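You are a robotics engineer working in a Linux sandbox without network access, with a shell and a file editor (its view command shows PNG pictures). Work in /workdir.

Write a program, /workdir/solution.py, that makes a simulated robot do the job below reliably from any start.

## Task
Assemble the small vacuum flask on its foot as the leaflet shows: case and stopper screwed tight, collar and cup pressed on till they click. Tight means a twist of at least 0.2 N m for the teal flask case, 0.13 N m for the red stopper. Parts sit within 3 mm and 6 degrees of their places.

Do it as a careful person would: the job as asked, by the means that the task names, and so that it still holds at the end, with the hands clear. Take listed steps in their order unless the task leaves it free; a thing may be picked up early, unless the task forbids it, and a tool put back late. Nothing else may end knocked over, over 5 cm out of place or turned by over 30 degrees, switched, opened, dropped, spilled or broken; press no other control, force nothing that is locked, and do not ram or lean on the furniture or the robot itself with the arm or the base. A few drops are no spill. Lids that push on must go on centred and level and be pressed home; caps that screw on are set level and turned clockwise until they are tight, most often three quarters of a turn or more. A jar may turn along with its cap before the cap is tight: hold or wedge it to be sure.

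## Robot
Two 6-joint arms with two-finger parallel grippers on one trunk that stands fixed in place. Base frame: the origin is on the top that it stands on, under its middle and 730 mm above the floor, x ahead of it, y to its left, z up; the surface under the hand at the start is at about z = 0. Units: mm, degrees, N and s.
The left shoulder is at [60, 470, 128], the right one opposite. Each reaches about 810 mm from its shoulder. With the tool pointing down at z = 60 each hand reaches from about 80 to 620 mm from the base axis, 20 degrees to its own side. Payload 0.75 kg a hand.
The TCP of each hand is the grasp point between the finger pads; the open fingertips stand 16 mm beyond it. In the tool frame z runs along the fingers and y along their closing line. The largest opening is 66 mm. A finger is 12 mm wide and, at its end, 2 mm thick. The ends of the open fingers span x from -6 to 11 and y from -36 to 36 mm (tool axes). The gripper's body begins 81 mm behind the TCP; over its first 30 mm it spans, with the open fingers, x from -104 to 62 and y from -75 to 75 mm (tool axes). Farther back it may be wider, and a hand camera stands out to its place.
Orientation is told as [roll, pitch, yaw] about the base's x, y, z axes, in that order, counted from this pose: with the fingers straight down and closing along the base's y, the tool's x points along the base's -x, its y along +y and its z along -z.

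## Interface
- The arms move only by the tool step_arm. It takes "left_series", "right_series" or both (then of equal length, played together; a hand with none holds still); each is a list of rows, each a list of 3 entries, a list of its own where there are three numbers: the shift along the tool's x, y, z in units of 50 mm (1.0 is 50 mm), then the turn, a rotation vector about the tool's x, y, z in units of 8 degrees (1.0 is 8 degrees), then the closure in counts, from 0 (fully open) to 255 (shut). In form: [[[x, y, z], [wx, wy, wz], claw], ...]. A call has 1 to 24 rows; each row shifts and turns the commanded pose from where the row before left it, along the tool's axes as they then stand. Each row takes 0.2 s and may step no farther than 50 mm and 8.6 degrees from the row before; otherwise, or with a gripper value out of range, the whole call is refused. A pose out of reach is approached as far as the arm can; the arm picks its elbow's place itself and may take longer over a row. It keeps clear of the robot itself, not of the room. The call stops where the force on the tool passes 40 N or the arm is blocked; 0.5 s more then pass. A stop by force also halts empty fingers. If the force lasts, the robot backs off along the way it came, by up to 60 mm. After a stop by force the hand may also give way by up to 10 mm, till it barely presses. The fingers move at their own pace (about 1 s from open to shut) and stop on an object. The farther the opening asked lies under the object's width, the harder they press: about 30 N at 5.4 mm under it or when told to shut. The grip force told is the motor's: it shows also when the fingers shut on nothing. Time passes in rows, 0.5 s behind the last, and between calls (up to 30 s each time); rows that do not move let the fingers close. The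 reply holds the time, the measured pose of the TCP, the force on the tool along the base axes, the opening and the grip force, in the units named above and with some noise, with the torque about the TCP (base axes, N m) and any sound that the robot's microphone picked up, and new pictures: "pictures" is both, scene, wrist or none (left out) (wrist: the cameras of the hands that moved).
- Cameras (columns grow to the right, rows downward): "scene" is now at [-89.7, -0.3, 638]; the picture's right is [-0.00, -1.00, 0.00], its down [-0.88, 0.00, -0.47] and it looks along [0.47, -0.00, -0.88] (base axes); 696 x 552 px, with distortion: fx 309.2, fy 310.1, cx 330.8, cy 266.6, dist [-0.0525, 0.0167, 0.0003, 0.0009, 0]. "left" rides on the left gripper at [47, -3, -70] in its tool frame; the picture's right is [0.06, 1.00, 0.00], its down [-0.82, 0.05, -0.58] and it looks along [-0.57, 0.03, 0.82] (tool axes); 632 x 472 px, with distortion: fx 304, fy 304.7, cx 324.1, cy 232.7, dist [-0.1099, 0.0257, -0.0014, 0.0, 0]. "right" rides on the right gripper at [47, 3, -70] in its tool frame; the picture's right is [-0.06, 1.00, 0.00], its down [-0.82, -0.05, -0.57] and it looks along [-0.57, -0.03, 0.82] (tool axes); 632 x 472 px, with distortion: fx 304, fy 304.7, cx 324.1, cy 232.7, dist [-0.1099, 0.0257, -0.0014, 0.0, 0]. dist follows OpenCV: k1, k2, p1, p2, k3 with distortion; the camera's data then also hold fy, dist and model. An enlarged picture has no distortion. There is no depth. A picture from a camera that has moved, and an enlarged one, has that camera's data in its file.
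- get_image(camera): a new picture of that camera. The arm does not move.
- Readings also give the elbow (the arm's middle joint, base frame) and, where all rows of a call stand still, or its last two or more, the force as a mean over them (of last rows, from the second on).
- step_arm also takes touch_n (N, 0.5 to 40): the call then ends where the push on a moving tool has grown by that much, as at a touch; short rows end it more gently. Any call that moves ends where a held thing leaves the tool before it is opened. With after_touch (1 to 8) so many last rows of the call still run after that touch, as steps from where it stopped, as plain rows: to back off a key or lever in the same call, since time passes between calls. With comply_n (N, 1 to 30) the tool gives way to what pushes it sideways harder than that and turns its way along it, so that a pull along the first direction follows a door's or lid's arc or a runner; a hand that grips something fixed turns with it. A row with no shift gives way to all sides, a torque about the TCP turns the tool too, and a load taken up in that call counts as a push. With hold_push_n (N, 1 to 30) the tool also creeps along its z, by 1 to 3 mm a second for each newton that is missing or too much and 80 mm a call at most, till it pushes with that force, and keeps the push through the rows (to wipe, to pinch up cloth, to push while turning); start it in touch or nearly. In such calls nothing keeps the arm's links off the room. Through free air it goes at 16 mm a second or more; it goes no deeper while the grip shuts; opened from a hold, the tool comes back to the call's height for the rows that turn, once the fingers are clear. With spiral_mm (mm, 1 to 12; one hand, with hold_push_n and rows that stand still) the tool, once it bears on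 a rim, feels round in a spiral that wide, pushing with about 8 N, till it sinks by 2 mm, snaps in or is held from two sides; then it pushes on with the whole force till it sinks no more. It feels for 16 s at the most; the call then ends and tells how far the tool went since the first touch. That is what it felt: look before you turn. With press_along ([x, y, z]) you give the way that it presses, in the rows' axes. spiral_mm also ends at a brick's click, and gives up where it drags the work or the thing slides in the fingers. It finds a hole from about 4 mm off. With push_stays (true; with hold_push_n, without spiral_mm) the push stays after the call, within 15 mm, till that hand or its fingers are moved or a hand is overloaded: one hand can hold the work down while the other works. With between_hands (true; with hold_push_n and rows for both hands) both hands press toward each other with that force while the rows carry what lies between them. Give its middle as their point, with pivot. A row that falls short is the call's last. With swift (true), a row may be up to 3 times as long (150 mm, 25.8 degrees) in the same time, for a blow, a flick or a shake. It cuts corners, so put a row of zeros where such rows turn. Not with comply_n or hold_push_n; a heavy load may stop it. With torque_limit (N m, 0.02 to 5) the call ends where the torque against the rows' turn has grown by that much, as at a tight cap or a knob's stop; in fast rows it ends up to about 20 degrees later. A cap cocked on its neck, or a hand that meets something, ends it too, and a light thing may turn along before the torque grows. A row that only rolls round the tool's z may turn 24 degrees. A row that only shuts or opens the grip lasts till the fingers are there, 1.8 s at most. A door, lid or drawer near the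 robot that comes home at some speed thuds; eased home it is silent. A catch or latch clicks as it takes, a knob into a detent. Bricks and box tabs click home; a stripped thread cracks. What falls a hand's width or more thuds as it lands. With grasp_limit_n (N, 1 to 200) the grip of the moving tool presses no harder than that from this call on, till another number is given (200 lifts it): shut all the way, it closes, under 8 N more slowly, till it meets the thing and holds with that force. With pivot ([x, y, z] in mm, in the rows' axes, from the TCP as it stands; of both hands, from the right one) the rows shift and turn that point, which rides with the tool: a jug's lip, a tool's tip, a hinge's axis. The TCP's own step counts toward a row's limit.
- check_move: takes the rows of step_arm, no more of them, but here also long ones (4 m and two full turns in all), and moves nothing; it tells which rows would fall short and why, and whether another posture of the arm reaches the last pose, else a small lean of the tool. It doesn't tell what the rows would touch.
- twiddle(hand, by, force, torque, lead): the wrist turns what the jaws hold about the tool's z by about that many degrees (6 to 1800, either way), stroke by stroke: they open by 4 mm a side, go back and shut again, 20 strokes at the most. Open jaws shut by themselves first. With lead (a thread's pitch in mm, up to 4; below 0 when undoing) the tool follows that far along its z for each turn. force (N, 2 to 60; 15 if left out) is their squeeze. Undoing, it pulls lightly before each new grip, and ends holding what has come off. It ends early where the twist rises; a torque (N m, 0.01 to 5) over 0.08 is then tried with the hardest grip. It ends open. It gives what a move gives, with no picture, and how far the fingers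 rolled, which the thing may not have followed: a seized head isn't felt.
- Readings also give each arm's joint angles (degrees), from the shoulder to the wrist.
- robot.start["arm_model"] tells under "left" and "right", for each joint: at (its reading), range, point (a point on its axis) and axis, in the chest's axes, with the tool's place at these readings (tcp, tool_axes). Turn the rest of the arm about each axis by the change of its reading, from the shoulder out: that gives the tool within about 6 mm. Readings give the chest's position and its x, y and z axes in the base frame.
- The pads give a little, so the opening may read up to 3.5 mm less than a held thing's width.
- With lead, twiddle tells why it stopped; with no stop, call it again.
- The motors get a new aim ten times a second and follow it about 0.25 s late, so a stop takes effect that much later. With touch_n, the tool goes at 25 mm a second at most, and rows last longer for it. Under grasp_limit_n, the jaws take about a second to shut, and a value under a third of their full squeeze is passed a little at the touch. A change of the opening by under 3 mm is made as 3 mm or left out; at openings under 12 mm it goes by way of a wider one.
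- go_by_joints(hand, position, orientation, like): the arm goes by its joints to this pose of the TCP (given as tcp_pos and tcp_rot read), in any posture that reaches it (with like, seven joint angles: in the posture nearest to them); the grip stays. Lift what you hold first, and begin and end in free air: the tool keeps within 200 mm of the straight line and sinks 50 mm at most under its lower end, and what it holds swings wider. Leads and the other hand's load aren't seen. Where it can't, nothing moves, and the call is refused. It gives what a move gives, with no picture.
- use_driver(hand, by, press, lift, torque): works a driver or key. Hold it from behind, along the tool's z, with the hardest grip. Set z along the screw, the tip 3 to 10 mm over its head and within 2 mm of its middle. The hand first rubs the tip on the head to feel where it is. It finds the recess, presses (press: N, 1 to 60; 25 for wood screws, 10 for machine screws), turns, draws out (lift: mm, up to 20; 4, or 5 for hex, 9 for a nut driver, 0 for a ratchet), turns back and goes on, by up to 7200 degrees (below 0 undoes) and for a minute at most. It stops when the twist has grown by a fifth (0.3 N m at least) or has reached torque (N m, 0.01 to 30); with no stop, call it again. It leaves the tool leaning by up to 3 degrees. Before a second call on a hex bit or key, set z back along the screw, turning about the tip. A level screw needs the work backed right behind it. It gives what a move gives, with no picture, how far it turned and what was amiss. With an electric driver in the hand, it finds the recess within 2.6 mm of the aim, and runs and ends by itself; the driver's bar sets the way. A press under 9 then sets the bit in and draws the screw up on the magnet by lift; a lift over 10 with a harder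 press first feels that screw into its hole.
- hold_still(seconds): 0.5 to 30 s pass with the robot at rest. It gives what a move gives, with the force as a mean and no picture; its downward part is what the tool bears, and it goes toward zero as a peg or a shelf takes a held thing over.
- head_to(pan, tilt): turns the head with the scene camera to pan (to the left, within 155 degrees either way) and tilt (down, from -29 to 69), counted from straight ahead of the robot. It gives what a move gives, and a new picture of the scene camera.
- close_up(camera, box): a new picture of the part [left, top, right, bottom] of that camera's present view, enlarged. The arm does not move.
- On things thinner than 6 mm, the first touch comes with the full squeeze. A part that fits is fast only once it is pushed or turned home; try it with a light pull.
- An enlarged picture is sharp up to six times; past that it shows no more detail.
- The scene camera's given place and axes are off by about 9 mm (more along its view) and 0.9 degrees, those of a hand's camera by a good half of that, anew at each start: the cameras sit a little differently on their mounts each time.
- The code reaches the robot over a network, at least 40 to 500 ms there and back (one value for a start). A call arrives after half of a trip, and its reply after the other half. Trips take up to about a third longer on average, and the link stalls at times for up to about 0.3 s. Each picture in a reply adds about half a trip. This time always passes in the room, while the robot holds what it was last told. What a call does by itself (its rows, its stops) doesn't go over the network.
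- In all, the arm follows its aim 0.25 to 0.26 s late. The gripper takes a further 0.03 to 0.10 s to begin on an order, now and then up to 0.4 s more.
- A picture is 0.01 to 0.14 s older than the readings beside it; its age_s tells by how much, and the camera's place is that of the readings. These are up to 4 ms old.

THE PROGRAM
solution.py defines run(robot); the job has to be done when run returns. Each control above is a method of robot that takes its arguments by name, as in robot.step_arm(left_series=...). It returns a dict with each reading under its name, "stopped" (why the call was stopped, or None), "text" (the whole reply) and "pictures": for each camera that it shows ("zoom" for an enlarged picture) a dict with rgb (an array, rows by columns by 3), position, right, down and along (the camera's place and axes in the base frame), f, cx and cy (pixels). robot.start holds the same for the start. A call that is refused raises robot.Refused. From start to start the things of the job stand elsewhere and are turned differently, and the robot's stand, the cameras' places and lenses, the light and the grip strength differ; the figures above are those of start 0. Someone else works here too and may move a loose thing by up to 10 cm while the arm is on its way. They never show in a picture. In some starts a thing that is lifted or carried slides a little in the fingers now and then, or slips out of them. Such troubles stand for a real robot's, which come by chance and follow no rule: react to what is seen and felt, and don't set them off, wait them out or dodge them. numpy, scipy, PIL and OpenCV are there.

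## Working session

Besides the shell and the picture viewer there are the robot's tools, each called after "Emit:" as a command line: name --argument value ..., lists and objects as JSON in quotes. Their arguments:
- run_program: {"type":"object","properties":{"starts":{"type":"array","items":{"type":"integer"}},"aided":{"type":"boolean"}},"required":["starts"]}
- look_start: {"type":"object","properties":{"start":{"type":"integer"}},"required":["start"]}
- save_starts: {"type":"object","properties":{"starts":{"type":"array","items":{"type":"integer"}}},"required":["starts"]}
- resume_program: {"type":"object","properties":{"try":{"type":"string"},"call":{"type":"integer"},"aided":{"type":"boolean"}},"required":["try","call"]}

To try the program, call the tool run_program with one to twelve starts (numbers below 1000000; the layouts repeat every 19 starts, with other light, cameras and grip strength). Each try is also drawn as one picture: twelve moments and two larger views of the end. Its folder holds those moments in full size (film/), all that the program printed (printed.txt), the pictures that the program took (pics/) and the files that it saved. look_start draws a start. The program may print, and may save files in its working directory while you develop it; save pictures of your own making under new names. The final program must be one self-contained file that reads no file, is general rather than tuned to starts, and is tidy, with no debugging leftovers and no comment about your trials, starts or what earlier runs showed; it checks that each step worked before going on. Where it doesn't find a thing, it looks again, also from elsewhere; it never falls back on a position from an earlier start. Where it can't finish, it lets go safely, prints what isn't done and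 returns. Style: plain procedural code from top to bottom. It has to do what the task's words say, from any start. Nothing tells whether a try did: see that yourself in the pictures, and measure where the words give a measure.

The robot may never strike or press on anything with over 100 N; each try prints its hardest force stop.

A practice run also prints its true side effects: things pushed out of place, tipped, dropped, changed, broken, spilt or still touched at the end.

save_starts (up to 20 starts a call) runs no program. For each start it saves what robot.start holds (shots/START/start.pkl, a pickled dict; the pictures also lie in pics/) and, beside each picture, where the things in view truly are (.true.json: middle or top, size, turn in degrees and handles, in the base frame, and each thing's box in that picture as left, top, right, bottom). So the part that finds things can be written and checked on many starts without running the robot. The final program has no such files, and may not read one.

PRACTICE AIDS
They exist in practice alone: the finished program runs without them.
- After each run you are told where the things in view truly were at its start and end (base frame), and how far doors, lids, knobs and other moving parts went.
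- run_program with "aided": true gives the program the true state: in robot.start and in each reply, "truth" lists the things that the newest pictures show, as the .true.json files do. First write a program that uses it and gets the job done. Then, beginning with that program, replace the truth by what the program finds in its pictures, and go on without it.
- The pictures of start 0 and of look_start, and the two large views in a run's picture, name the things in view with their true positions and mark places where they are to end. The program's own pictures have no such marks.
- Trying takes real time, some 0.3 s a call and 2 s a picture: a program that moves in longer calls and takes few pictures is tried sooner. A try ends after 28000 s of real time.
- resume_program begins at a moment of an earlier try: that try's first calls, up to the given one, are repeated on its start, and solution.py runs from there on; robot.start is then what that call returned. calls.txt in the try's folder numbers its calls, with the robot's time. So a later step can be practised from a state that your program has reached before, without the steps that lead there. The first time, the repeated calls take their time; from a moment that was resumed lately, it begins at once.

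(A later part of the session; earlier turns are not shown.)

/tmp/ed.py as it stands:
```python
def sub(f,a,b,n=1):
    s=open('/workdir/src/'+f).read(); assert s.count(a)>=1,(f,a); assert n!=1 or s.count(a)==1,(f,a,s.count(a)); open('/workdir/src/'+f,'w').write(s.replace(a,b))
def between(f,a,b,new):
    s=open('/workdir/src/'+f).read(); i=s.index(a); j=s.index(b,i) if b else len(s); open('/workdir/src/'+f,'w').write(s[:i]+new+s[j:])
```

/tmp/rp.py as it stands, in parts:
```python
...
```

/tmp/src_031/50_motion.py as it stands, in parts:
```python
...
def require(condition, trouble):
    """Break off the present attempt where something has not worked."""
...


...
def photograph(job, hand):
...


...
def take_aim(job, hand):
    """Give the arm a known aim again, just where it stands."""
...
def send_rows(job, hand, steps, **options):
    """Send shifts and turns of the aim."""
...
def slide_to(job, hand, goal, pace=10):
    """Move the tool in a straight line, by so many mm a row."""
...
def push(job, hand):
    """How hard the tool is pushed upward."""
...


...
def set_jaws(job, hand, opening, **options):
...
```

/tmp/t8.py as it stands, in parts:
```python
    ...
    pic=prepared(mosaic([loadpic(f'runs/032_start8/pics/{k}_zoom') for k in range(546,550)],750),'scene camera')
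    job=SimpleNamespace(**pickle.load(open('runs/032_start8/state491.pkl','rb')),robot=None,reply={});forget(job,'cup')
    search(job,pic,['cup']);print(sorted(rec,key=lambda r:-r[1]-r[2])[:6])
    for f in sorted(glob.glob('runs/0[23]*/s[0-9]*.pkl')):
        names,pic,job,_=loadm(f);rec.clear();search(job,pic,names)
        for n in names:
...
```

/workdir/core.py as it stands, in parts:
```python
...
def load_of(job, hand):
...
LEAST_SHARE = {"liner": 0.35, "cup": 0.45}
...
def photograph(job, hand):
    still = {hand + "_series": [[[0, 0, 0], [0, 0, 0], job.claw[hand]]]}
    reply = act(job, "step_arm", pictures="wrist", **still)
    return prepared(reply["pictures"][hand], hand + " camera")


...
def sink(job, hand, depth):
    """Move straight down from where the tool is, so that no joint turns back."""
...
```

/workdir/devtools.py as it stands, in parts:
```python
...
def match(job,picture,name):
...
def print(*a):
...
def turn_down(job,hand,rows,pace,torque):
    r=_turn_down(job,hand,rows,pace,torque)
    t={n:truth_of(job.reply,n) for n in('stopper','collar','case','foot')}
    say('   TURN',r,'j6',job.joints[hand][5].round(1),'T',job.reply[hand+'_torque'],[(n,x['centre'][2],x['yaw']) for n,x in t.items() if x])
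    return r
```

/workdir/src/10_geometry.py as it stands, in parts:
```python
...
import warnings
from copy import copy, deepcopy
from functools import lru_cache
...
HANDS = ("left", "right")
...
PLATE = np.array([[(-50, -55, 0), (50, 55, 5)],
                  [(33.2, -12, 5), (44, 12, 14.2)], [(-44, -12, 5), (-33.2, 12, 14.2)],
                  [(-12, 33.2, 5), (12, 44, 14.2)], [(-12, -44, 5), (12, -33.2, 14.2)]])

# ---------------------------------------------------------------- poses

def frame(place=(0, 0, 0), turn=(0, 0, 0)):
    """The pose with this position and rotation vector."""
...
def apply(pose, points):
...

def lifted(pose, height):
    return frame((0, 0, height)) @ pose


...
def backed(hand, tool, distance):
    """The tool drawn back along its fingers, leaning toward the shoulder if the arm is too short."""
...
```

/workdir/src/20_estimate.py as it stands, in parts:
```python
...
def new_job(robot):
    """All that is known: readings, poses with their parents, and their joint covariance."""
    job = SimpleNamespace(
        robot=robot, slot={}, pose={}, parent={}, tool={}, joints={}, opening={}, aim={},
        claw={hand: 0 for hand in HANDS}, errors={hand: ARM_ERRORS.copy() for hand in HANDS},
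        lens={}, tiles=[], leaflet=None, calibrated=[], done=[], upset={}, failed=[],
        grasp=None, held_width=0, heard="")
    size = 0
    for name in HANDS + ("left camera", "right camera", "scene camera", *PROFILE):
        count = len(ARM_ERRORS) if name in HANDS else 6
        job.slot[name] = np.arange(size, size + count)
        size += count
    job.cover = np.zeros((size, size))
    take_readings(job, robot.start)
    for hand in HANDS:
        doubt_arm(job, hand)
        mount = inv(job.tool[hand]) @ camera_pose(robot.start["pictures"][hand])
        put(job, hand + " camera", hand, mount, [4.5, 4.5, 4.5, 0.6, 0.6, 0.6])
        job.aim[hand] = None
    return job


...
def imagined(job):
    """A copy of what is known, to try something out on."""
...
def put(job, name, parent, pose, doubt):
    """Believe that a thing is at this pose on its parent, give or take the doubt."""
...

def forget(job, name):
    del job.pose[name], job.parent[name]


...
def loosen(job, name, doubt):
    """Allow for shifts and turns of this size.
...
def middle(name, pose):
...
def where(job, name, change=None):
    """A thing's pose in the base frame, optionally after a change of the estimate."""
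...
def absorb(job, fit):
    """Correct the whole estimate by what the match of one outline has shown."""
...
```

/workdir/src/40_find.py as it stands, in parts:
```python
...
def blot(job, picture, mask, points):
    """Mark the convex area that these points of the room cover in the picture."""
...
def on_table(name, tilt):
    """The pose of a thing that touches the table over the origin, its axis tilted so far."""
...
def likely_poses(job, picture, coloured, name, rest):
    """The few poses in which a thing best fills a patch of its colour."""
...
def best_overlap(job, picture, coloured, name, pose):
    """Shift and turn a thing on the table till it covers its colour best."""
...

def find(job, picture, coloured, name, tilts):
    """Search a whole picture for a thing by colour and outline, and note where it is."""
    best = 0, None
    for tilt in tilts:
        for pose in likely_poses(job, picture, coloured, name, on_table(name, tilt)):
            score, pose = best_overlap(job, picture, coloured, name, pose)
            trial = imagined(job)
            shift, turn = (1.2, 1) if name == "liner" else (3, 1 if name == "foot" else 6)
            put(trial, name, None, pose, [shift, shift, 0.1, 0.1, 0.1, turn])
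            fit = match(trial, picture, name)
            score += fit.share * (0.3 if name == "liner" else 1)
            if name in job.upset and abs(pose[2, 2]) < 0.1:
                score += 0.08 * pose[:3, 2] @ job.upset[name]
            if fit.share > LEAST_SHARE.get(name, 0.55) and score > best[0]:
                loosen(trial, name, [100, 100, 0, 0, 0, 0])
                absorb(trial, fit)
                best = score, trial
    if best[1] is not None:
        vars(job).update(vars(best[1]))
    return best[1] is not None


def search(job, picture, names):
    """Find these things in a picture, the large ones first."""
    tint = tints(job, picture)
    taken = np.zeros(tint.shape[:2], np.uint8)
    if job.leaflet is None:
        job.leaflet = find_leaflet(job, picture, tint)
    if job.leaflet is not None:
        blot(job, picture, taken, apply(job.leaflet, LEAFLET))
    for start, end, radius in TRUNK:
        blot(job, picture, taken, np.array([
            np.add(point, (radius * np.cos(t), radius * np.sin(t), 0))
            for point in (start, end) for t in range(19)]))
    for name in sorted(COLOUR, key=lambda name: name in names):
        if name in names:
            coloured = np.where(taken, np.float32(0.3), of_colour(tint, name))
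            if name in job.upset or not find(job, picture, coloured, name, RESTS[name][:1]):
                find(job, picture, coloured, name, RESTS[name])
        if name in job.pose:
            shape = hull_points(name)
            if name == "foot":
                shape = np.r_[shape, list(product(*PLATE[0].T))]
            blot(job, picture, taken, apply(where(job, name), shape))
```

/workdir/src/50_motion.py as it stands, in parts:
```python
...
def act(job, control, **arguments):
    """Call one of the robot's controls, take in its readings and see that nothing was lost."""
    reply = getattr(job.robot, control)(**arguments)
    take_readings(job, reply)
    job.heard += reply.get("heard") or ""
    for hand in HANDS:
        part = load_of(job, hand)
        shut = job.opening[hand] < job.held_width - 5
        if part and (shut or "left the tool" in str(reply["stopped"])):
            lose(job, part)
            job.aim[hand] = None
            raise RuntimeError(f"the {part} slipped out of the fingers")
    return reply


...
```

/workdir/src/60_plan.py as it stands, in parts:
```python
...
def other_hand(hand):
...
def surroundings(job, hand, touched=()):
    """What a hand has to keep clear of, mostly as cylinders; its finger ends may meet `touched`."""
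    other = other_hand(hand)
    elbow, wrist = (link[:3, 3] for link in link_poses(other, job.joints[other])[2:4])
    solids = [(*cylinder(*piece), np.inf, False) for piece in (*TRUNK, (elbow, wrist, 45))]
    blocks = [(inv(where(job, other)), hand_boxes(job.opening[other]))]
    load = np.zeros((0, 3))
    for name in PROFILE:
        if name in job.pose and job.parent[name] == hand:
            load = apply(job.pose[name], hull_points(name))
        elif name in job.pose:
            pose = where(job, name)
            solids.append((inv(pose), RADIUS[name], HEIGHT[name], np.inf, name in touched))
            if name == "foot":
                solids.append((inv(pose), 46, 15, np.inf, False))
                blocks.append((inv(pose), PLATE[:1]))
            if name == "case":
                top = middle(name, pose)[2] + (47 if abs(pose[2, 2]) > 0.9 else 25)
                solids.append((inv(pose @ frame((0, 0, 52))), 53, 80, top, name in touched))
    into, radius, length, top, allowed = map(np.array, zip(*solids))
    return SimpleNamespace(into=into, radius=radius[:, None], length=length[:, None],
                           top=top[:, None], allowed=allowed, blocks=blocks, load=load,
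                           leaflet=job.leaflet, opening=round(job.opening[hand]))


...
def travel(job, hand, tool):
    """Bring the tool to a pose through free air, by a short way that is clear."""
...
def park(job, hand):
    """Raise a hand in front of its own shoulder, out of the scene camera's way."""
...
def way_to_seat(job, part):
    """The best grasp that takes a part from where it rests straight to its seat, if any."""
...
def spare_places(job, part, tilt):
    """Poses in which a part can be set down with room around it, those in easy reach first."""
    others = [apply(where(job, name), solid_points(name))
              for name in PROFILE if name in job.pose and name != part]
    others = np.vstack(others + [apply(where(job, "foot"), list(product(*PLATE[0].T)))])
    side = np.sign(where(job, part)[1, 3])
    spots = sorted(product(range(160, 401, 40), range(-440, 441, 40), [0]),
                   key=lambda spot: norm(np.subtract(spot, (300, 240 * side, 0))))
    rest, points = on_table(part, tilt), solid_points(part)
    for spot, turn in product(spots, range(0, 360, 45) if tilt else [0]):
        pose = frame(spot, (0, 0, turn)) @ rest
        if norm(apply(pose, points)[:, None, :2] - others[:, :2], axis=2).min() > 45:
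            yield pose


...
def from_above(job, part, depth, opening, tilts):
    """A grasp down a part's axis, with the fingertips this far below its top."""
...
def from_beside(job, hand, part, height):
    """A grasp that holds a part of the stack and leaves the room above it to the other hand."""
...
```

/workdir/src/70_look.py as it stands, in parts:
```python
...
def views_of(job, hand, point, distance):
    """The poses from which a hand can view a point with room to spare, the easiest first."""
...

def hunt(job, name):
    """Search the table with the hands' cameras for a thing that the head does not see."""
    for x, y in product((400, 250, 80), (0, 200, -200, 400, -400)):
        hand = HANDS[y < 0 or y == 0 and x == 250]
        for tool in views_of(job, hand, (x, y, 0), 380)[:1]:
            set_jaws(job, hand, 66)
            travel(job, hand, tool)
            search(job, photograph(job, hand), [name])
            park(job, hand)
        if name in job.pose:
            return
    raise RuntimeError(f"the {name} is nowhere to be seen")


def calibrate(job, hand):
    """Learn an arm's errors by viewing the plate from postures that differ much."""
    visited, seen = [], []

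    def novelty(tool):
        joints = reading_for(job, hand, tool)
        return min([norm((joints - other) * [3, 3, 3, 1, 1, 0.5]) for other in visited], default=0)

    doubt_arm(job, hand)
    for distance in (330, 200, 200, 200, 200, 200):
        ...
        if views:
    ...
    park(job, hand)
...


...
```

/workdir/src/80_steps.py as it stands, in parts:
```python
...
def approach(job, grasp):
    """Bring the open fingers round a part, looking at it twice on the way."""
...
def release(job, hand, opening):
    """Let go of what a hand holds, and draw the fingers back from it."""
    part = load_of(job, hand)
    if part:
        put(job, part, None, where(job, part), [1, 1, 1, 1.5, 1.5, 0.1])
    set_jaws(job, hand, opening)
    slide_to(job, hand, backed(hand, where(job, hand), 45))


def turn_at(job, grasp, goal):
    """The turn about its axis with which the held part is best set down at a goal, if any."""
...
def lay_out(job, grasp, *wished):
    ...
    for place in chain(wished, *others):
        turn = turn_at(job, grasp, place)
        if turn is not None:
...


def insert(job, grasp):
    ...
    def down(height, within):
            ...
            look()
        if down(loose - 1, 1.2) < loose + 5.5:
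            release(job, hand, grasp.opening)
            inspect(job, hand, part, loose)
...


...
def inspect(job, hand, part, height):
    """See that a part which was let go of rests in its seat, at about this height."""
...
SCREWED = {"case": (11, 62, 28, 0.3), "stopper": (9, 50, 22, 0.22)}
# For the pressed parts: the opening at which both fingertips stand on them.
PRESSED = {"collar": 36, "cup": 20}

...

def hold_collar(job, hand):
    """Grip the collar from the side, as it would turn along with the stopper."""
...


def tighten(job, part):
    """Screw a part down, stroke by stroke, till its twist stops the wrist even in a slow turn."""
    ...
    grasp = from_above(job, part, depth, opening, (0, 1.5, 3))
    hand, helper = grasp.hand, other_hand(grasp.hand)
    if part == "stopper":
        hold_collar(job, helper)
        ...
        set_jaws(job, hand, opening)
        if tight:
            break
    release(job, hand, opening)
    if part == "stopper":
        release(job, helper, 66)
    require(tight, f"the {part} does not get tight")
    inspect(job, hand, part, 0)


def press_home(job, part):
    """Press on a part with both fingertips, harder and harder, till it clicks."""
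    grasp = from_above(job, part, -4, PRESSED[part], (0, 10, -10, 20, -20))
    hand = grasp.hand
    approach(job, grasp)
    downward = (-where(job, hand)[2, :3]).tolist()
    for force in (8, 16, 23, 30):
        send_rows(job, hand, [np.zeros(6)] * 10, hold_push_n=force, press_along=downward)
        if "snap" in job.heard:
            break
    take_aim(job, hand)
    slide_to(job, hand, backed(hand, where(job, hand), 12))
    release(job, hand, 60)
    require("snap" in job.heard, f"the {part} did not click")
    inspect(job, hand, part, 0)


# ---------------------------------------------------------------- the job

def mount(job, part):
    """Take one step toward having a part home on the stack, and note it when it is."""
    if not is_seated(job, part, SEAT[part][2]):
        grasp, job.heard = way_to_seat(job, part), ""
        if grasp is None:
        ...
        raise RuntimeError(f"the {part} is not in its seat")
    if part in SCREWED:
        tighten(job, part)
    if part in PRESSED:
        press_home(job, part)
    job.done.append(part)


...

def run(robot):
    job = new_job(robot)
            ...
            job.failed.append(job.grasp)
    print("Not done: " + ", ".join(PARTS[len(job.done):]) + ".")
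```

```bash
cd /workdir; sed -i "s/names,pic,job,_=loadm(f);rec.clear()/names,pic,job,_=loadm(f);job.upset=job.upset if isinstance(job.upset,dict) else {n:np.zeros(3) for n in job.upset};rec.clear()/; s/print(sorted(rec,key=lambda r:-r\[1\]-r\[2\])\[:6\])/print(*sorted(rec,key=lambda r:-r[1])[:5],sep='\\\\n')/" /tmp/t8.py; python3 /tmp/t8.py 2>&1 | sed 's/array//g; s/  */ /g' | cut -c1-150
```

```text
('cup', 0.42, 0.61, 372, ([ -42., -282., 29.]), 90)
('cup', 0.36, 0.62, 374, ([ -41., -270., 29.]), 90)
('cup', 0.29, 0.44, 254, ([574., 541., 30.]), 0)
('cup', 0.29, 0.44, 254, ([574., 541., 30.]), 0)
('cup', 0.25, 0.6, 272, ([ -41., -273., 29.]), 0)
029_start0/s073.pkl [('cushion', 0.75, 0.92, 266, ([200., 242., 21.]), 90)] [('cushion', 0.21, 0.63, 272, ([ -60., -441., 11.]), 180)]
029_start0/s074.pkl [('cushion', 0.77, 0.96, 296, ([200., 242., 21.]), 90)] []
029_start0/s104.pkl [('cushion', 0.8, 0.95, 273, ([199., 239., 12.]), 180)] [('cushion', 0.18, 0.63, 271, ([ -66., -442., 10.]), 180)]
029_start0/s105.pkl [('cushion', 0.83, 0.96, 273, ([199., 239., 12.]), 180)] []
029_start0/s138.pkl [('cushion', 0.75, 0.93, 265, ([195., 244., 21.]), 90)] [('cushion', 0.18, 0.63, 271, ([ -63., -442., 11.]), 180)]
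029_start0/s139.pkl [('cushion', 0.77, 0.97, 266, ([195., 244., 21.]), 90)] []
029_start0/s169.pkl [('cushion', 0.66, 0.92, 284, ([242., 197., 20.]), 90)] [('cushion', 0.24, 0.58, 211, ([ -68., -525., 11.]), 0)]
029_start0/s170.pkl [('cushion', 0.62, 0.94, 265, ([241., 197., 20.]), 90)] []
029_start0/s199.pkl [('cushion', 0.79, 0.95, 273, ([198., 238., 12.]), 180)] [('cushion', 0.17, 0.63, 272, ([ -57., -443., 10.]), 180)]
029_start0/s200.pkl [('cushion', 0.81, 0.97, 273, ([197., 238., 12.]), 180)] []
029_start0/s230.pkl [('cushion', 0.75, 0.94, 265, ([195., 245., 21.]), 90)] [('cushion', 0.23, 0.58, 168, ([ -68., -527., 10.]), 180)]
029_start0/s231.pkl [('cushion', 0.78, 0.96, 265, ([195., 244., 21.]), 90)] []
029_start0/s275.pkl [('seal', 0.78, 0.82, 291, ([99., 42., 6.]), 0)] [('seal', 0.21, 0.65, 267, ([ -10., -232., 19.]), 90)]
029_start0/s276.pkl [('seal', 0.73, 0.9, 291, ([99., 42., 6.]), 0)] []
029_start0/s308.pkl [('collar', 0.78, 0.89, 367, ([ 282., -174., 10.]), 180)] [('collar', 0.05, 0.71, 256, ([-71., 484., 11.]), 0)]
029_start0/s309.pkl [('collar', 0.74, 0.9, 367, ([ 283., -175., 10.]), 180)] []
029_start0/s344.pkl [('collar', 0.74, 0.82, 303, ([ 234., -216., 10.]), 0)] [('collar', 0.05, 0.71, 253, ([-72., 484., 11.]), 0)]
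029_start0/s345.pkl [('collar', 0.84, 0.85, 303, ([ 234., -216., 10.]), 0)] [('collar', 0.11, 0.46, 37, ([42., 3., 10.]), 180)]
029_start0/s375.pkl [('stopper', 0.91, 0.93, 241, ([406., 243., 14.]), 0)] []
029_start0/s376.pkl [('stopper', 0.77, 0.96, 241, ([406., 243., 14.]), 0)] []
030_start5/s074.pkl [('cushion', 0.82, 0.92, 265, ([278., 245., 19.]), 90)] [('cushion', 0.18, 0.56, 325, ([ -54., -431., 9.]), 0)]
030_start5/s075.pkl [('cushion', 0.86, 0.96, 265, ([278., 245., 20.]), 90)] []
030_start5/s105.pkl [('cushion', 0.79, 0.93, 271, ([283., 240., 10.]), 180)] [('cushion', 0.27, 0.57, 274, ([-78., 304., 8.]), 180)]
030_start5/s106.pkl [('cushion', 0.85, 0.97, 271, ([283., 239., 10.]), 180)] []
030_start5/s134.pkl [('cushion', 0.79, 0.9, 264, ([282., 249., 19.]), 90)] [('cushion', 0.18, 0.56, 325, ([ -53., -431., 9.]), 0)]
030_start5/s135.pkl [('cushion', 0.83, 0.95, 265, ([282., 248., 20.]), 90)] []
030_start5/s163.pkl [('cushion', 0.77, 0.93, 323, ([279., 243., 10.]), 0)] [('cushion', 0.17, 0.56, 325, ([ -53., -431., 9.]), 0)]
030_start5/s164.pkl [('cushion', 0.8, 0.97, 323, ([279., 242., 11.]), 0)] []
030_start5/s195.pkl [('ring', 0.8, 0.89, 371, ([ 242., -310., 7.]), 180)] []
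030_start5/s196.pkl [('ring', 0.73, 0.91, 371, ([ 242., -309., 8.]), 180)] []
030_start5/s228.pkl [('ring', 0.85, 0.93, 301, ([ 306., -319., 6.]), 0)] []
030_start5/s229.pkl [('ring', 0.95, 0.94, 301, ([ 306., -320., 6.]), 0)] []
030_start5/s274.pkl [('collar', 0.78, 0.89, 374, ([ 199., -212., 11.]), 180)] [('collar', 0.05, 0.73, 227, ([-72., 500., 11.]), 180)]
030_start5/s275.pkl [('collar', 0.77, 0.89, 374, ([ 199., -212., 10.]), 180)] []
030_start5/s308.pkl [('collar', 0.8, 0.96, 305, ([ 204., -236., 22.]), 85)] [('collar', 0.05, 0.73, 231, ([-69., 500., 11.]), 180)]
030_start5/s312.pkl [('collar', 0.81, 0.96, 305, ([ 204., -236., 22.]), 85)] [('collar', 0.11, 0.67, 271, ([ -68., -509., 10.]), 0)]
030_start5/s335.pkl [('collar', 0.78, 0.95, 306, ([ 201., -233., 22.]), 85)] [('collar', 0.15, 0.67, 290, ([ -64., -507., 10.]), 0)]
030_start5/s335.pkl [('stopper', 0.76, 0.94, 225, ([ 167., -331., 15.]), 180)] []
030_start5/s335.pkl [('cup', 0.84, 0.96, 246, ([ 321., -200., 31.]), 90)] []
030_start5/s336.pkl [('stopper', 0.67, 0.95, 225, ([ 166., -331., 16.]), 180)] []
030_start5/s360.pkl [('collar', 0.77, 0.87, 310, ([ 232., -270., 11.]), 0)] [('collar', 0.05, 0.73, 226, ([-71., 500., 11.]), 180)]
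030_start5/s360.pkl [('stopper', 0.61, 0.87, 259, ([ 181., -323., 18.]), 63)] []
030_start5/s361.pkl [('collar', 0.87, 0.88, 310, ([ 232., -270., 11.]), 0)] []
030_start5/s362.pkl [('stopper', 0.36, 0.9, 260, ([ 182., -324., 18.]), 63)] []
030_start5/s393.pkl [('stopper', 0.89, 0.93, 240, ([ 404., -280., 13.]), 0)] []
030_start5/s394.pkl [('stopper', 0.72, 0.95, 240, ([ 403., -280., 13.]), 0)] []
030_start5/s424.pkl [('cup', 0.94, 0.93, 395, ([ 319., -200., 30.]), 180)] [('cup', 0.28, 0.43, 374, ([555., 550., 30.]), 180)]
030_start5/s425.pkl [('cup', 0.91, 0.93, 395, ([ 319., -200., 30.]), 180)] []
030_start5/s458.pkl [('cup', 0.93, 0.93, 191, ([ 320., -190., 33.]), 105)] []
030_start5/s459.pkl [('cup', 0.87, 0.95, 191, ([ 319., -190., 33.]), 105)] []
030_start5/s488.pkl [('cup', 0.8, 0.96, 260, ([ 322., -199., 31.]), 0)] [('cup', 0.21, 0.45, 374, ([559., 537., 30.]), 180)]
030_start5/s489.pkl [('cup', 0.75, 0.96, 260, ([ 321., -199., 31.]), 0)] []
```

```bash
cd /workdir; python3 - <<'E'
exec(open('/tmp/ed.py').read())
# neighbour's workplace
sub('10_geometry.py','''

# ---------------------------------------------------------------- poses''','''# The next workplace on the table, which is not ours to touch, as boxes from the foot.
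NEXT_DOOR = np.array([[(-100, 570, 0), (220, 1000, 60)], [(220, 560, 0), (500, 1000, 270)]])


# ---------------------------------------------------------------- poses''')
sub('60_plan.py','blocks.append((inv(pose), PLATE[:1]))','blocks.append((inv(pose), np.r_[PLATE[:1], NEXT_DOOR]))')
sub('40_find.py','''            if name == "foot":
                shape = np.r_[shape, list(product(*PLATE[0].T))]
            blot(job, picture, taken, apply(where(job, name), shape))
''','''            if name == "foot":
                shape = np.r_[shape, box_corners(PLATE[0])]
                for box in NEXT_DOOR:
                    blot(job, picture, taken, apply(where(job, name), box_corners(box)))
            blot(job, picture, taken, apply(where(job, name), shape))
''')
sub('60_plan.py','list(product(*PLATE[0].T))','box_corners(PLATE[0])')
sub('10_geometry.py','''def lifted(''','''def box_corners(box):
    return list(product(*box.T))


def lifted(''')
# last places
sub('20_estimate.py','done=[], upset={}, failed=[],','done=[], last={}, upset={}, failed=[],')
sub('20_estimate.py','''def forget(job, name):
''','''def last_place(job, name):
    return middle(name, where(job, name)) if name in job.pose else job.last.get(name)


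def forget(job, name):
    job.last[name] = last_place(job, name)
''')
between('40_find.py','def find(job','def search','''def find(job, picture, coloured, name, tilts):
    """Search a whole picture for a thing by colour and outline, and note where it is."""
    best, last = (0, None), last_place(job, name)
    for tilt in tilts:
        for pose in likely_poses(job, picture, coloured, name, on_table(name, tilt)):
            score, pose = best_overlap(job, picture, coloured, name, pose)
            if last is not None:
                score -= max(0, norm((middle(name, pose) - last)[:2]) - 120) / 2000
            trial = imagined(job)
            shift, turn = (1.2, 1) if name == "liner" else (3, 1 if name == "foot" else 6)
            put(trial, name, None, pose, [shift, shift, 0.1, 0.1, 0.1, turn])
            fit = match(trial, picture, name)
            believable = fit.share > max(LEAST_SHARE.get(name, 0.55), 1.15 - score)
            score += fit.share * (0.3 if name == "liner" else 1)
            if name in job.upset and abs(pose[2, 2]) < 0.1:
                score += 0.08 * pose[:3, 2] @ job.upset[name]
            if believable and score > best[0]:
                loosen(trial, name, [100, 100, 0, 0, 0, 0])
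                absorb(trial, fit)
                best = score, trial
    if best[1] is not None:
        vars(job).update(vars(best[1]))
    return best[1] is not None


''')
between('70_look.py','def hunt(','def calibrate','''def hunt(job, name):
    """Search the table with the hands' cameras for a thing that the head does not see."""
    spots = list(product((400, 250, 80), (0, 200, -200, 400, -400)))
    if name in job.last:
        last = job.last[name][:2]
        spots = [last] + sorted(spots, key=lambda spot: norm(spot - last))
    for (x, y), far_side in product(spots, (False, True)):
        hand = HANDS[bool(y < 0) != far_side]
        for tool in views_of(job, hand, (x, y, 0), 380)[:1]:
            set_jaws(job, hand, 66)
            travel(job, hand, tool)
            search(job, photograph(job, hand), [name])
            park(job, hand)
        if name in job.pose:
            return
    raise RuntimeError(f"the {name} is nowhere to be seen")


''')
# seal stall, lay out
sub('80_steps.py','''        if down(loose - 1, 1.2) < loose + 5.5:
            release''','''        # The finger inside the seal can meet the liner's rim before the seal is down.
        if down(loose - 1, 1.2) < loose + (7.5 if part == "seal" else 5.5):
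            release''')
sub('80_steps.py','''    if part:
        put(job, part, None, where(job, part), [1, 1, 1, 1.5, 1.5, 0.1])
''','''    if part and push(job, hand) > 5:
        take_aim(job, hand)
    if part:
        put(job, part, None, where(job, part), [1, 1, 1, 1.5, 1.5, 0.1])
''')
sub('80_steps.py','turn = turn_at(job, grasp, place)','turn = turn_at(job, grasp, lifted(place, 4))')
# clicks
sub('20_estimate.py','held_width=0, heard="")','held_width=0, clicks=0)')
sub('50_motion.py','''    job.heard += reply.get("heard") or ""
''','''    heard = reply.get("heard") or ""
    job.clicks += heard.count("snap") - heard.count("pop")
''')
sub('80_steps.py','''# For the pressed parts: the opening at which both fingertips stand on them.
PRESSED = {"collar": 36, "cup": 20}''','''# For pressing on a part: the opening at which both fingertips stand on it, and how many
# catches have clicked in by then. A collar that has sprung loose is pressed by the stopper.
PRESSED = {"collar": (36, 1), "stopper": (16, 1), "cup": (20, 2)}''')
between('80_steps.py','def hold_collar','def tighten','''def press(job, hand, force, **options):
    downward = (-where(job, hand)[2, :3]).tolist()
    send_rows(job, hand, [np.zeros(6)] * 10, hold_push_n=force, press_along=downward, **options)


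def hold_collar(job, hand):
    """Grip the collar from the side and keep it down, as it would turn with the stopper."""
    approach(job, from_beside(job, hand, "collar", 11))
    set_jaws(job, hand, 0, grasp_limit_n=20)
    require(job.opening[hand] > 40, "the fingers missed the collar")
    press(job, hand, 3, push_stays=True)


''')
sub('80_steps.py','''        if tight:
            break
    release(job, hand, opening)''','''        if tight or job.clicks < clicks:
            break
    release(job, hand, opening)''')
sub('80_steps.py','''    hand, helper = grasp.hand, other_hand(grasp.hand)
''','''    hand, helper, clicks = grasp.hand, other_hand(grasp.hand), job.clicks
''')
sub('80_steps.py','''    require(tight, f"the {part} does not get tight")
''','''    require(job.clicks >= clicks, "the collar has sprung loose")
    require(tight, f"the {part} does not get tight")
''')
between('80_steps.py','def press_home','# ---------------------------------------------------------------- the job','''def press_home(job, part):
    """Press on a part with both fingertips, harder and harder, till a catch clicks."""
    opening, clicks = PRESSED[part]
    grasp = from_above(job, part, -4, opening, (0, 10, -10, 20, -20))
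    hand = grasp.hand
    approach(job, grasp)
    for force in (8, 16, 23, 30):
        if job.clicks < clicks:
            press(job, hand, force)
    take_aim(job, hand)
    slide_to(job, hand, backed(hand, where(job, hand), 12))
    release(job, hand, 60)
    require(job.clicks >= clicks, f"pressing on the {part} brought no click")
    if part in SCREWED:
        park(job, hand)
    else:
        inspect(job, hand, part, 0)


''')
sub('80_steps.py','grasp, job.heard = way_to_seat(job, part), ""','grasp = way_to_seat(job, part)')
sub('80_steps.py','''    if part in SCREWED:
        tighten(job, part)
    if part in PRESSED:
        press_home(job, part)
''','''    if part in PRESSED and job.clicks < PRESSED[part][1]:
        press_home(job, part)
    if part in SCREWED:
        tighten(job, part)
''')
E
sed -i "s/'T',job.reply\[hand+'_torque'\],\[(n,x/'T',job.reply[hand+'_torque'],'helper',job.reply[other_hand(hand)+'_ft_force'],where(job,other_hand(hand))[2,3].round(1),[(n,x/" devtools.py
./build.sh devtools.py; sed -i "s/forget(job,'cup')/job.last={};forget(job,'cup')/; s/rec.clear();search(job,pic,names)/job.last={};rec.clear();search(job,pic,names)/" /tmp/t8.py; python3 /tmp/t6.py | cut -c1-60
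```

```text
19 [] {} [4. 3.] 2.6 minov ((0.78, 0.96), 'case') {'case': (
20 [] {} [-4. -2.] 2.4 minov ((0.81, 0.74), 'liner') {'case'
21 [] {} [-5. -6.] 2.6 minov ((0.78, 0.74), 'cup') {'case': 
22 [] {} [-10.   1.] 2.7 minov ((0.84, 0.77), 'cup') {'case'
23 [] {} [1. 1.] 3.3 minov ((0.76, 0.94), 'case') {'case': (
24 [] {} [ 2. -6.] 2.7 minov ((0.73, 0.76), 'collar') {'case
25 [] {} [0. 5.] 2.6 minov ((0.83, 0.69), 'collar') {'case':
26 [] {} [-2. -4.] 2.9 minov ((0.86, 0.65), 'liner') {'case'
27 [] {} [-11.  -7.] 2.4 minov ((0.78, 0.81), 'liner') {'cas
28 [] {} [-2.  8.] 2.7 minov ((0.77, 0.74), 'collar') {'case
29 [] {} [-14.   6.] 2.6 minov ((0.7, 0.74), 'seal') {'case'
30 [] {} [-2. 10.] 2.5 minov ((0.85, 0.65), 'stand') {'case'
31 [] {'stopper': (array([ 8.,  0., -0.]), 0)} [-8.  2.] 2.9
32 [] {} [-2.  3.] 2.7 minov ((0.85, 0.78), 'foot') {'case':
33 [] {} [ 9. -3.] 3.0 minov ((0.68, 0.72), 'cup') {'case': 
34 [] {} [ 9. -3.] 2.9 minov ((0.81, 0.83), 'case') {'case':
35 [] {} [-6.  6.] 3.1 minov ((0.86, 0.77), 'collar') {'case
36 [] {} [1. 4.] 2.5 minov ((0.8, 0.95), 'case') {'case': ((
37 [] {} [ 1. 11.] 2.9 minov ((0.78, 0.7), 'cup') {'case': (
```

```bash
cd /workdir; python3 - <<'E'
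exec(open('/tmp/ed.py').read())
sub('80_steps.py','''def run(robot):''','''def let_go(job):
    """As a last resort, lower what is still held till it bears, and open the fingers."""
    for hand in HANDS:
        with suppress(RuntimeError, job.robot.Refused):
            if load_of(job, hand):
                for _ in range(100):
                    if push(job, hand) > 6:
                        break
                    sink(job, hand, 4)
                release(job, hand, 66)


def run(robot):''')
sub('80_steps.py','''    print("Not done: "''','''    let_go(job)
    print("Not done: "''')
sub('10_geometry.py','from copy import','from contextlib import suppress\nfrom copy import')
E
./build.sh devtools.py
```

```text
(no output)
```

Emit:
run_program --starts '[4,6,8,9]' --aided true

```text
start 4: the program ran to its end; ended at 1319 s after 749 calls; force stops 0; side effects: none; picture: runs/033_start4/film.png
truly, at the start (base frame, mm): black liner cushion middle [241.0, -145.0, 10.0], turned 88.0 degrees; silvered glass liner middle [391.0, 288.0, 24.0], turned -127.0 degrees; orange shoulder ring middle [281.0, -32.0, 7.0], turned -81.0 degrees; white mouth seal middle [201.0, 391.0, 6.0], turned -88.0 degrees; teal flask case middle [107.0, -135.0, 24.0], turned -36.0 degrees; cream pouring collar middle [360.0, -44.0, 11.0], turned 59.0 degrees; red stopper middle [414.0, 73.0, 15.0], turned -51.0 degrees; cream cup middle [335.0, -280.0, 29.0], turned 68.0 degrees; flask foot middle [250.0, 80.0, 16.0], turned -90.0 degrees; flask leaflet middle [574.0, 80.0, 133.0], turned -90.0 degrees
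truly, at the end (base frame, mm): teal flask case middle [252.0, 92.0, 105.0], turned -100.0 degrees; cream pouring collar middle [251.0, 81.0, 193.0], turned 50.0 degrees; red stopper middle [251.0, 81.0, 210.0], turned -24.0 degrees; cream cup middle [335.0, -280.0, 29.0], turned 68.0 degrees; burnt flower die middle [220.0, 690.0, 16.0], turned -90.0 degrees
#428 Trouble: the collar has sprung loose.
#455 Trouble: pressing on the stopper brought no click.
#478 Trouble: pressing on the stopper brought no click.
#506 Trouble: pressing on the stopper brought no click.
#529 Trouble: pressing on the stopper brought no click.
#553 Trouble: pressing on the stopper brought no click.
#576 Trouble: pressing on the stopper brought no click.
#599 Trouble: pressing on the stopper brought no click.
#625 Trouble: pressing on the stopper brought no click.
#651 Trouble: pressing on the stopper brought no click.
#674 Trouble: pressing on the stopper brought no click.
#687 Trouble: the stopper is not where it was.
#710 Trouble: pressing on the stopper brought no click.
#725 Trouble: the stopper is not where it was.
#748 Trouble: pressing on the stopper brought no click.
#749 Not done: stopper, cup.

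start 6: the program ran to its end; ended at 870 s after 549 calls; force stops 0; side effects: none; picture: runs/033_start6/film.png
truly, at the start (base frame, mm): black liner cushion middle [161.0, 31.0, 10.0], turned -119.0 degrees; silvered glass liner middle [383.0, 282.0, 24.0], turned -74.0 degrees; orange shoulder ring middle [449.0, 80.0, 7.0], turned 98.0 degrees; white mouth seal middle [209.0, 133.0, 6.0], turned -146.0 degrees; teal flask case middle [443.0, -162.0, 24.0], turned -166.0 degrees; cream pouring collar middle [129.0, 101.0, 11.0], turned -7.0 degrees; red stopper middle [192.0, -141.0, 15.0], turned 27.0 degrees; cream cup middle [212.0, -241.0, 29.0], turned -19.0 degrees; flask foot middle [300.0, 30.0, 16.0], turned -90.0 degrees; flask leaflet middle [624.0, 30.0, 133.0], turned -90.0 degrees
truly, at the end (base frame, mm): teal flask case middle [306.0, 40.0, 105.0], turned -118.0 degrees; cream cup middle [300.0, 30.0, 194.0], turned -97.0 degrees; burnt flower die middle [270.0, 640.0, 16.0], turned -90.0 degrees; silver foil guide middle [310.0, 820.0, 40.0], turned -90.0 degrees; new flower die middle [310.0, 820.0, 32.0], turned -90.0 degrees; black die frame middle [310.0, 820.0, 29.0], turned -90.0 degrees
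#549 The flask is assembled.

start 8: the program ran to its end; ended at 889 s after 583 calls; force stops 0; side effects: none; picture: runs/033_start8/film.png
truly, at the start (base frame, mm): black liner cushion middle [237.0, -204.0, 10.0], turned 153.0 degrees; silvered glass liner middle [474.0, -205.0, 24.0], turned -136.0 degrees; orange shoulder ring middle [309.0, 160.0, 7.0], turned 65.0 degrees; white mouth seal middle [195.0, -89.0, 6.0], turned 118.0 degrees; teal flask case middle [472.0, 68.0, 24.0], turned 167.0 degrees; cream pouring collar middle [291.0, -309.0, 11.0], turned 167.0 degrees; red stopper middle [337.0, -171.0, 15.0], turned -171.0 degrees; cream cup middle [457.0, -96.0, 29.0], turned -90.0 degrees; flask foot middle [300.0, -70.0, 16.0], turned -90.0 degrees; flask leaflet middle [627.0, -62.0, 133.0], turned -91.0 degrees
truly, at the end (base frame, mm): teal flask case middle [289.0, -73.0, 105.0], turned 14.0 degrees; cream pouring collar middle [299.0, -70.0, 193.0], turned -172.0 degrees; red stopper middle [299.0, -70.0, 203.0], turned 142.0 degrees; cream cup middle [300.0, -70.0, 194.0], turned -103.0 degrees; burnt flower die middle [270.0, 540.0, 16.0], turned -90.0 degrees; silver foil guide middle [310.0, 720.0, 40.0], turned -90.0 degrees; new flower die middle [310.0, 720.0, 32.0], turned -90.0 degrees; black die frame middle [310.0, 720.0, 29.0], turned -90.0 degrees
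#463 Trouble: the stopper does not get tight.
#583 The flask is assembled.

start 9: the program ran to its end; ended at 1035 s after 579 calls; force stops 0; side effects: none; picture: runs/033_start9/film.png
truly, at the start (base frame, mm): black liner cushion middle [133.0, -94.0, 10.0], turned -51.0 degrees; silvered glass liner middle [393.0, -210.0, 24.0], turned 30.0 degrees; orange shoulder ring middle [149.0, 198.0, 7.0], turned -176.0 degrees; white mouth seal middle [431.0, 142.0, 6.0], turned 178.0 degrees; teal flask case middle [394.0, 15.0, 24.0], turned -27.0 degrees; cream pouring collar middle [181.0, -249.0, 11.0], turned 40.0 degrees; red stopper middle [194.0, -385.0, 15.0], turned -162.0 degrees; cream cup middle [361.0, -395.0, 29.0], turned -35.0 degrees; flask foot middle [250.0, -120.0, 16.0], turned -90.0 degrees; flask leaflet middle [574.0, -120.0, 133.0], turned -90.0 degrees
truly, at the end (base frame, mm): teal flask case middle [255.0, -109.0, 105.0], turned -117.0 degrees; cream pouring collar middle [250.0, -120.0, 193.0], turned -19.0 degrees; red stopper middle [250.0, -120.0, 203.0], turned 118.0 degrees; cream cup middle [250.0, -120.0, 194.0], turned 17.0 degrees; burnt flower die middle [220.0, 490.0, 16.0], turned -90.0 degrees; silver foil guide middle [260.0, 670.0, 40.0], turned -90.0 degrees; new flower die middle [260.0, 670.0, 32.0], turned -90.0 degrees; black die frame middle [260.0, 670.0, 29.0], turned -90.0 degrees; foil head leaflet middle [573.0, 670.0, 133.0], turned -90.0 degrees; flask foot middle [250.0, -120.0, 16.0], turned -91.0 degrees
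#579 The flask is assembled.
```

```bash
cd /workdir; for s in 4 6 8 9; do echo == $s; grep  "TURN\|heard" runs/033_start$s/dev.txt | sed "s/'press_along': \[[^]]*\]//; s/step_arm //; s/'//g" | cut -c1-210; done
```

```text
== 4
   TURN False j6 -139.7 T [-0.25, -0.1, 0.02] helper [0.3, 0.3, 0.4] 278.5 [(stopper, 15.0, -51.0), (collar, 11.0, 59.0), (case, 111.0, -44.0), (foot, 16.0, -92.0)]
   TURN False j6 -139.3 T [0.08, 0.1, 0.03] helper [0.0, 0.6, 0.9] 279.0 [(stopper, 15.0, -51.0), (collar, 11.0, 59.0), (case, 109.0, 15.0), (foot, 16.0, -92.0)]
   TURN False j6 -139.9 T [0.09, 0.14, 0.05] helper [0.2, 0.8, -0.8] 279.5 [(stopper, 15.0, -51.0), (collar, 11.0, 59.0), (case, 106.0, 78.0), (foot, 16.0, -92.0)]
   TURN True j6 -17.5 T [-0.1, 0.12, -0.04] helper [0.4, 0.4, -0.4] 279.6 [(stopper, 15.0, -51.0), (collar, 11.0, 59.0), (case, 105.0, -100.0), (foot, 16.0, -91.0)]
   TURN True j6 -19.3 T [-0.15, -0.04, -0.03] helper [0.9, -0.2, -0.3] 279.6 [(stopper, 15.0, -51.0), (collar, 11.0, 59.0), (case, 105.0, -102.0), (foot, 16.0, -92.0)]
  #348 607.9s l {left_series: 10, hold_push_n: 23, } at [248.5  83.4 221.5] F [1.4, -1.8, 26.3] open 38.0 grip 0.0  heard: snap
  #422 723.8s l {left_series: 20, hold_push_n: 3, torque_limit: 0.22} at [247.3  80.5 232.7] F [1.4, -0.2, 11.6] open 36.9 grip 19.1  heard: pop
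   TURN False j6 -139.9 T [0.21, 0.05, 0.09] helper [0.0, -1.9, 5.2] 192.8 [(stopper, 210.0, -24.0), (collar, 194.0, 49.0), (case, 105.0, -101.0), (foot, 15.0, -91.0)]
== 6
   TURN False j6 -139.3 T [0.26, 0.08, 0.01] helper [0.4, -0.2, 0.1] 276.9 [(stopper, 15.0, 27.0), (collar, 11.0, -7.0), (case, 111.0, -58.0), (foot, 16.0, -92.0)]
   TURN False j6 -140.7 T [0.04, 0.09, 0.05] helper [0.5, -0.1, 0.1] 277.7 [(stopper, 15.0, 27.0), (collar, 11.0, -7.0), (case, 108.0, 3.0), (foot, 15.0, -92.0)]
   TURN False j6 -139.3 T [-0.22, -0.03, 0.04] helper [0.0, -1.0, 1.4] 278.0 [(stopper, 15.0, 27.0), (collar, 11.0, -7.0), (case, 106.0, 61.0), (foot, 15.0, -92.0)]
   TURN True j6 -30.3 T [0.27, -0.01, -0.07] helper [0.1, -0.5, -0.3] 278.1 [(stopper, 15.0, 27.0), (collar, 11.0, -7.0), (case, 105.0, -119.0), (foot, 16.0, -92.0)]
   TURN True j6 -31.4 T [0.2, 0.02, 0.01] helper [-0.1, 0.3, 0.1] 278.1 [(stopper, 15.0, 27.0), (collar, 11.0, -7.0), (case, 105.0, -120.0), (foot, 15.0, -92.0)]
  #375 579.9s l {left_series: 10, hold_push_n: 23, } at [293.3  34.  221.4] F [1.2, -2.8, 27.7] open 38.0 grip 0.1  heard: snap
   TURN False j6 -139.3 T [-0.34, -0.03, 0.05] helper [-0.8, -1.3, 5.1] 191.5 [(stopper, 209.0, 37.0), (collar, 193.0, 73.0), (case, 105.0, -118.0), (foot, 15.0, -90.0)]
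   TURN False j6 -139.4 T [-0.25, 0.06, 0.01] helper [-0.2, 0.8, 5.2] 191.4 [(stopper, 207.0, 99.0), (collar, 193.0, 74.0), (case, 105.0, -117.0), (foot, 15.0, -89.0)]
   TURN False j6 -139.7 T [-0.05, 0.12, 0.03] helper [-0.6, -0.2, 5.5] 191.3 [(stopper, 204.0, 160.0), (collar, 193.0, 74.0), (case, 105.0, -117.0), (foot, 15.0, -89.0)]
   TURN True j6 -22.2 T [0.2, 0.0, -0.01] helper [0.7, 0.8, 4.5] 191.3 [(stopper, 203.0, -23.0), (collar, 193.0, 73.0), (case, 105.0, -117.0), (foot, 15.0, -90.0)]
   TURN True j6 -22.6 T [0.06, 0.02, -0.01] helper [0.2, 2.2, 5.9] 191.3 [(stopper, 203.0, -23.0), (collar, 193.0, 73.0), (case, 105.0, -118.0), (foot, 15.0, -90.0)]
  #539 859.3s l {left_series: 10, hold_push_n: 16, } at [291.8  34.2 242.3] F [1.4, -2.5, 16.7] open 20.6 grip 0.0  heard: snap
== 8
   TURN False j6 139.0 T [-0.05, -0.02, 0.04] helper [1.1, 0.7, -0.8] 280.0 [(stopper, 15.0, -171.0), (collar, 11.0, 167.0), (case, 111.0, 73.0), (foot, 16.0, -92.0)]
   TURN False j6 139.5 T [0.05, -0.21, 0.04] helper [0.5, -0.5, 0.9] 280.7 [(stopper, 15.0, -171.0), (collar, 11.0, 167.0), (case, 109.0, 132.0), (foot, 16.0, -92.0)]
   TURN False j6 139.0 T [0.24, -0.45, 0.05] helper [-0.7, -0.1, 0.6] 280.9 [(stopper, 15.0, -171.0), (collar, 11.0, 167.0), (case, 107.0, -166.0), (foot, 16.0, -92.0)]
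   TURN True j6 20.2 T [0.08, -0.19, -0.12] helper [0.2, -0.2, 0.7] 281.0 [(stopper, 15.0, -171.0), (collar, 11.0, 167.0), (case, 106.0, 14.0), (foot, 16.0, -91.0)]
   TURN True j6 21.5 T [0.18, -0.12, -0.05] helper [0.3, -0.2, 0.0] 281.0 [(stopper, 15.0, -171.0), (collar, 11.0, 167.0), (case, 106.0, 13.0), (foot, 16.0, -92.0)]
  #359 546.1s r {right_series: 10, hold_push_n: 23, } at [292.6 -74.7 221. ] F [1.4, 1.0, 25.6] open 36.0 grip 0.0  heard: snap
   TURN False j6 140.0 T [-0.24, 0.17, 0.04] helper [0.9, -0.2, 4.5] 189.9 [(stopper, 209.0, -161.0), (collar, 193.0, -173.0), (case, 105.0, 14.0), (foot, 15.0, -91.0)]
   TURN False j6 139.1 T [-0.06, -0.1, 0.04] helper [0.4, 1.7, 4.4] 189.9 [(stopper, 207.0, -100.0), (collar, 193.0, -173.0), (case, 105.0, 14.0), (foot, 16.0, -91.0)]
  #455 702.0s r {right_series: 20, hold_push_n: 3, torque_limit: 0.22} at [292.1 -73.7 230.6] F [1.5, 2.1, 5.1] open 36.4 grip 22.2  heard: pop
   TURN False j6 139.4 T [-0.09, -0.04, 0.0] helper [0.0, 0.6, 4.4] 190.0 [(stopper, 205.0, -41.0), (collar, 193.0, -173.0), (case, 105.0, 14.0), (foot, 15.0, -91.0)]
  #462 716.8s l {left_series: 2} at [294.7 -65.  188.9] F [-0.2, -0.1, 0.7] open 66.1 grip 0.0  heard: snap
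   TURN True j6 16.7 T [0.06, -0.25, -0.23] helper [0.4, 0.4, 4.0] 186.5 [(stopper, 203.0, 143.0), (collar, 193.0, -172.0), (case, 105.0, 14.0), (foot, 16.0, -90.0)]
   TURN True j6 17.8 T [0.13, -0.25, -0.11] helper [-0.3, -1.1, 4.3] 186.6 [(stopper, 203.0, 142.0), (collar, 193.0, -172.0), (case, 105.0, 14.0), (foot, 16.0, -90.0)]
  #573 879.0s r {right_series: 10, hold_push_n: 16, } at [293.  -75.8 240.7] F [0.3, 2.8, 17.3] open 21.2 grip 0.2  heard: snap
== 9
   TURN False j6 140.2 T [-0.21, 0.23, 0.04] helper [-0.2, -0.8, -1.1] 281.2 [(stopper, 15.0, -162.0), (collar, 11.0, 40.0), (case, 111.0, -57.0), (foot, 16.0, -92.0)]
   TURN False j6 139.1 T [-0.23, 0.12, 0.06] helper [1.0, 0.4, 0.2] 281.3 [(stopper, 15.0, -162.0), (collar, 11.0, 40.0), (case, 108.0, 2.0), (foot, 16.0, -92.0)]
   TURN False j6 138.8 T [0.01, -0.14, 0.05] helper [0.5, 1.1, -0.9] 281.3 [(stopper, 15.0, -162.0), (collar, 11.0, 40.0), (case, 107.0, 63.0), (foot, 16.0, -92.0)]
   TURN True j6 23.6 T [0.06, -0.06, -0.07] helper [0.2, 0.1, -0.7] 281.4 [(stopper, 15.0, -162.0), (collar, 11.0, 40.0), (case, 105.0, -117.0), (foot, 16.0, -92.0)]
   TURN True j6 24.5 T [0.08, -0.09, -0.09] helper [-0.9, -0.4, 1.0] 281.4 [(stopper, 15.0, -162.0), (collar, 11.0, 40.0), (case, 105.0, -118.0), (foot, 16.0, -92.0)]
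  #386 684.5s r {right_series: 10, hold_push_n: 23, } at [ 247.9 -118.1  221.2] F [0.9, 1.6, 25.0] open 36.0 grip 0.1  heard: snap
   TURN False j6 139.4 T [-0.29, 0.06, 0.05] helper [0.3, 2.3, 3.8] 189.7 [(stopper, 209.0, -180.0), (collar, 193.0, -19.0), (case, 105.0, -117.0), (foot, 16.0, -91.0)]
   TURN False j6 139.4 T [-0.12, 0.06, 0.0] helper [1.1, -1.2, 5.2] 189.9 [(stopper, 207.0, -119.0), (collar, 193.0, -19.0), (case, 105.0, -117.0), (foot, 16.0, -91.0)]
   TURN False j6 140.3 T [0.27, -0.4, 0.02] helper [0.4, -2.2, 3.9] 189.9 [(stopper, 205.0, -58.0), (collar, 193.0, -19.0), (case, 105.0, -117.0), (foot, 16.0, -91.0)]
   TURN True j6 24.5 T [-0.01, -0.01, -0.05] helper [0.6, -0.1, 3.7] 189.6 [(stopper, 203.0, 118.0), (collar, 193.0, -19.0), (case, 105.0, -117.0), (foot, 16.0, -91.0)]
   TURN True j6 24.8 T [0.0, 0.0, -0.02] helper [0.1, 0.0, 5.2] 189.5 [(stopper, 203.0, 118.0), (collar, 193.0, -20.0), (case, 105.0, -117.0), (foot, 16.0, -91.0)]
  #569 1021.8s r {right_series: 10, hold_push_n: 16, } at [ 247.4 -121.2  241.5] F [1.8, 2.5, 18.8] open 21.6 grip 0.1  heard: snap
```

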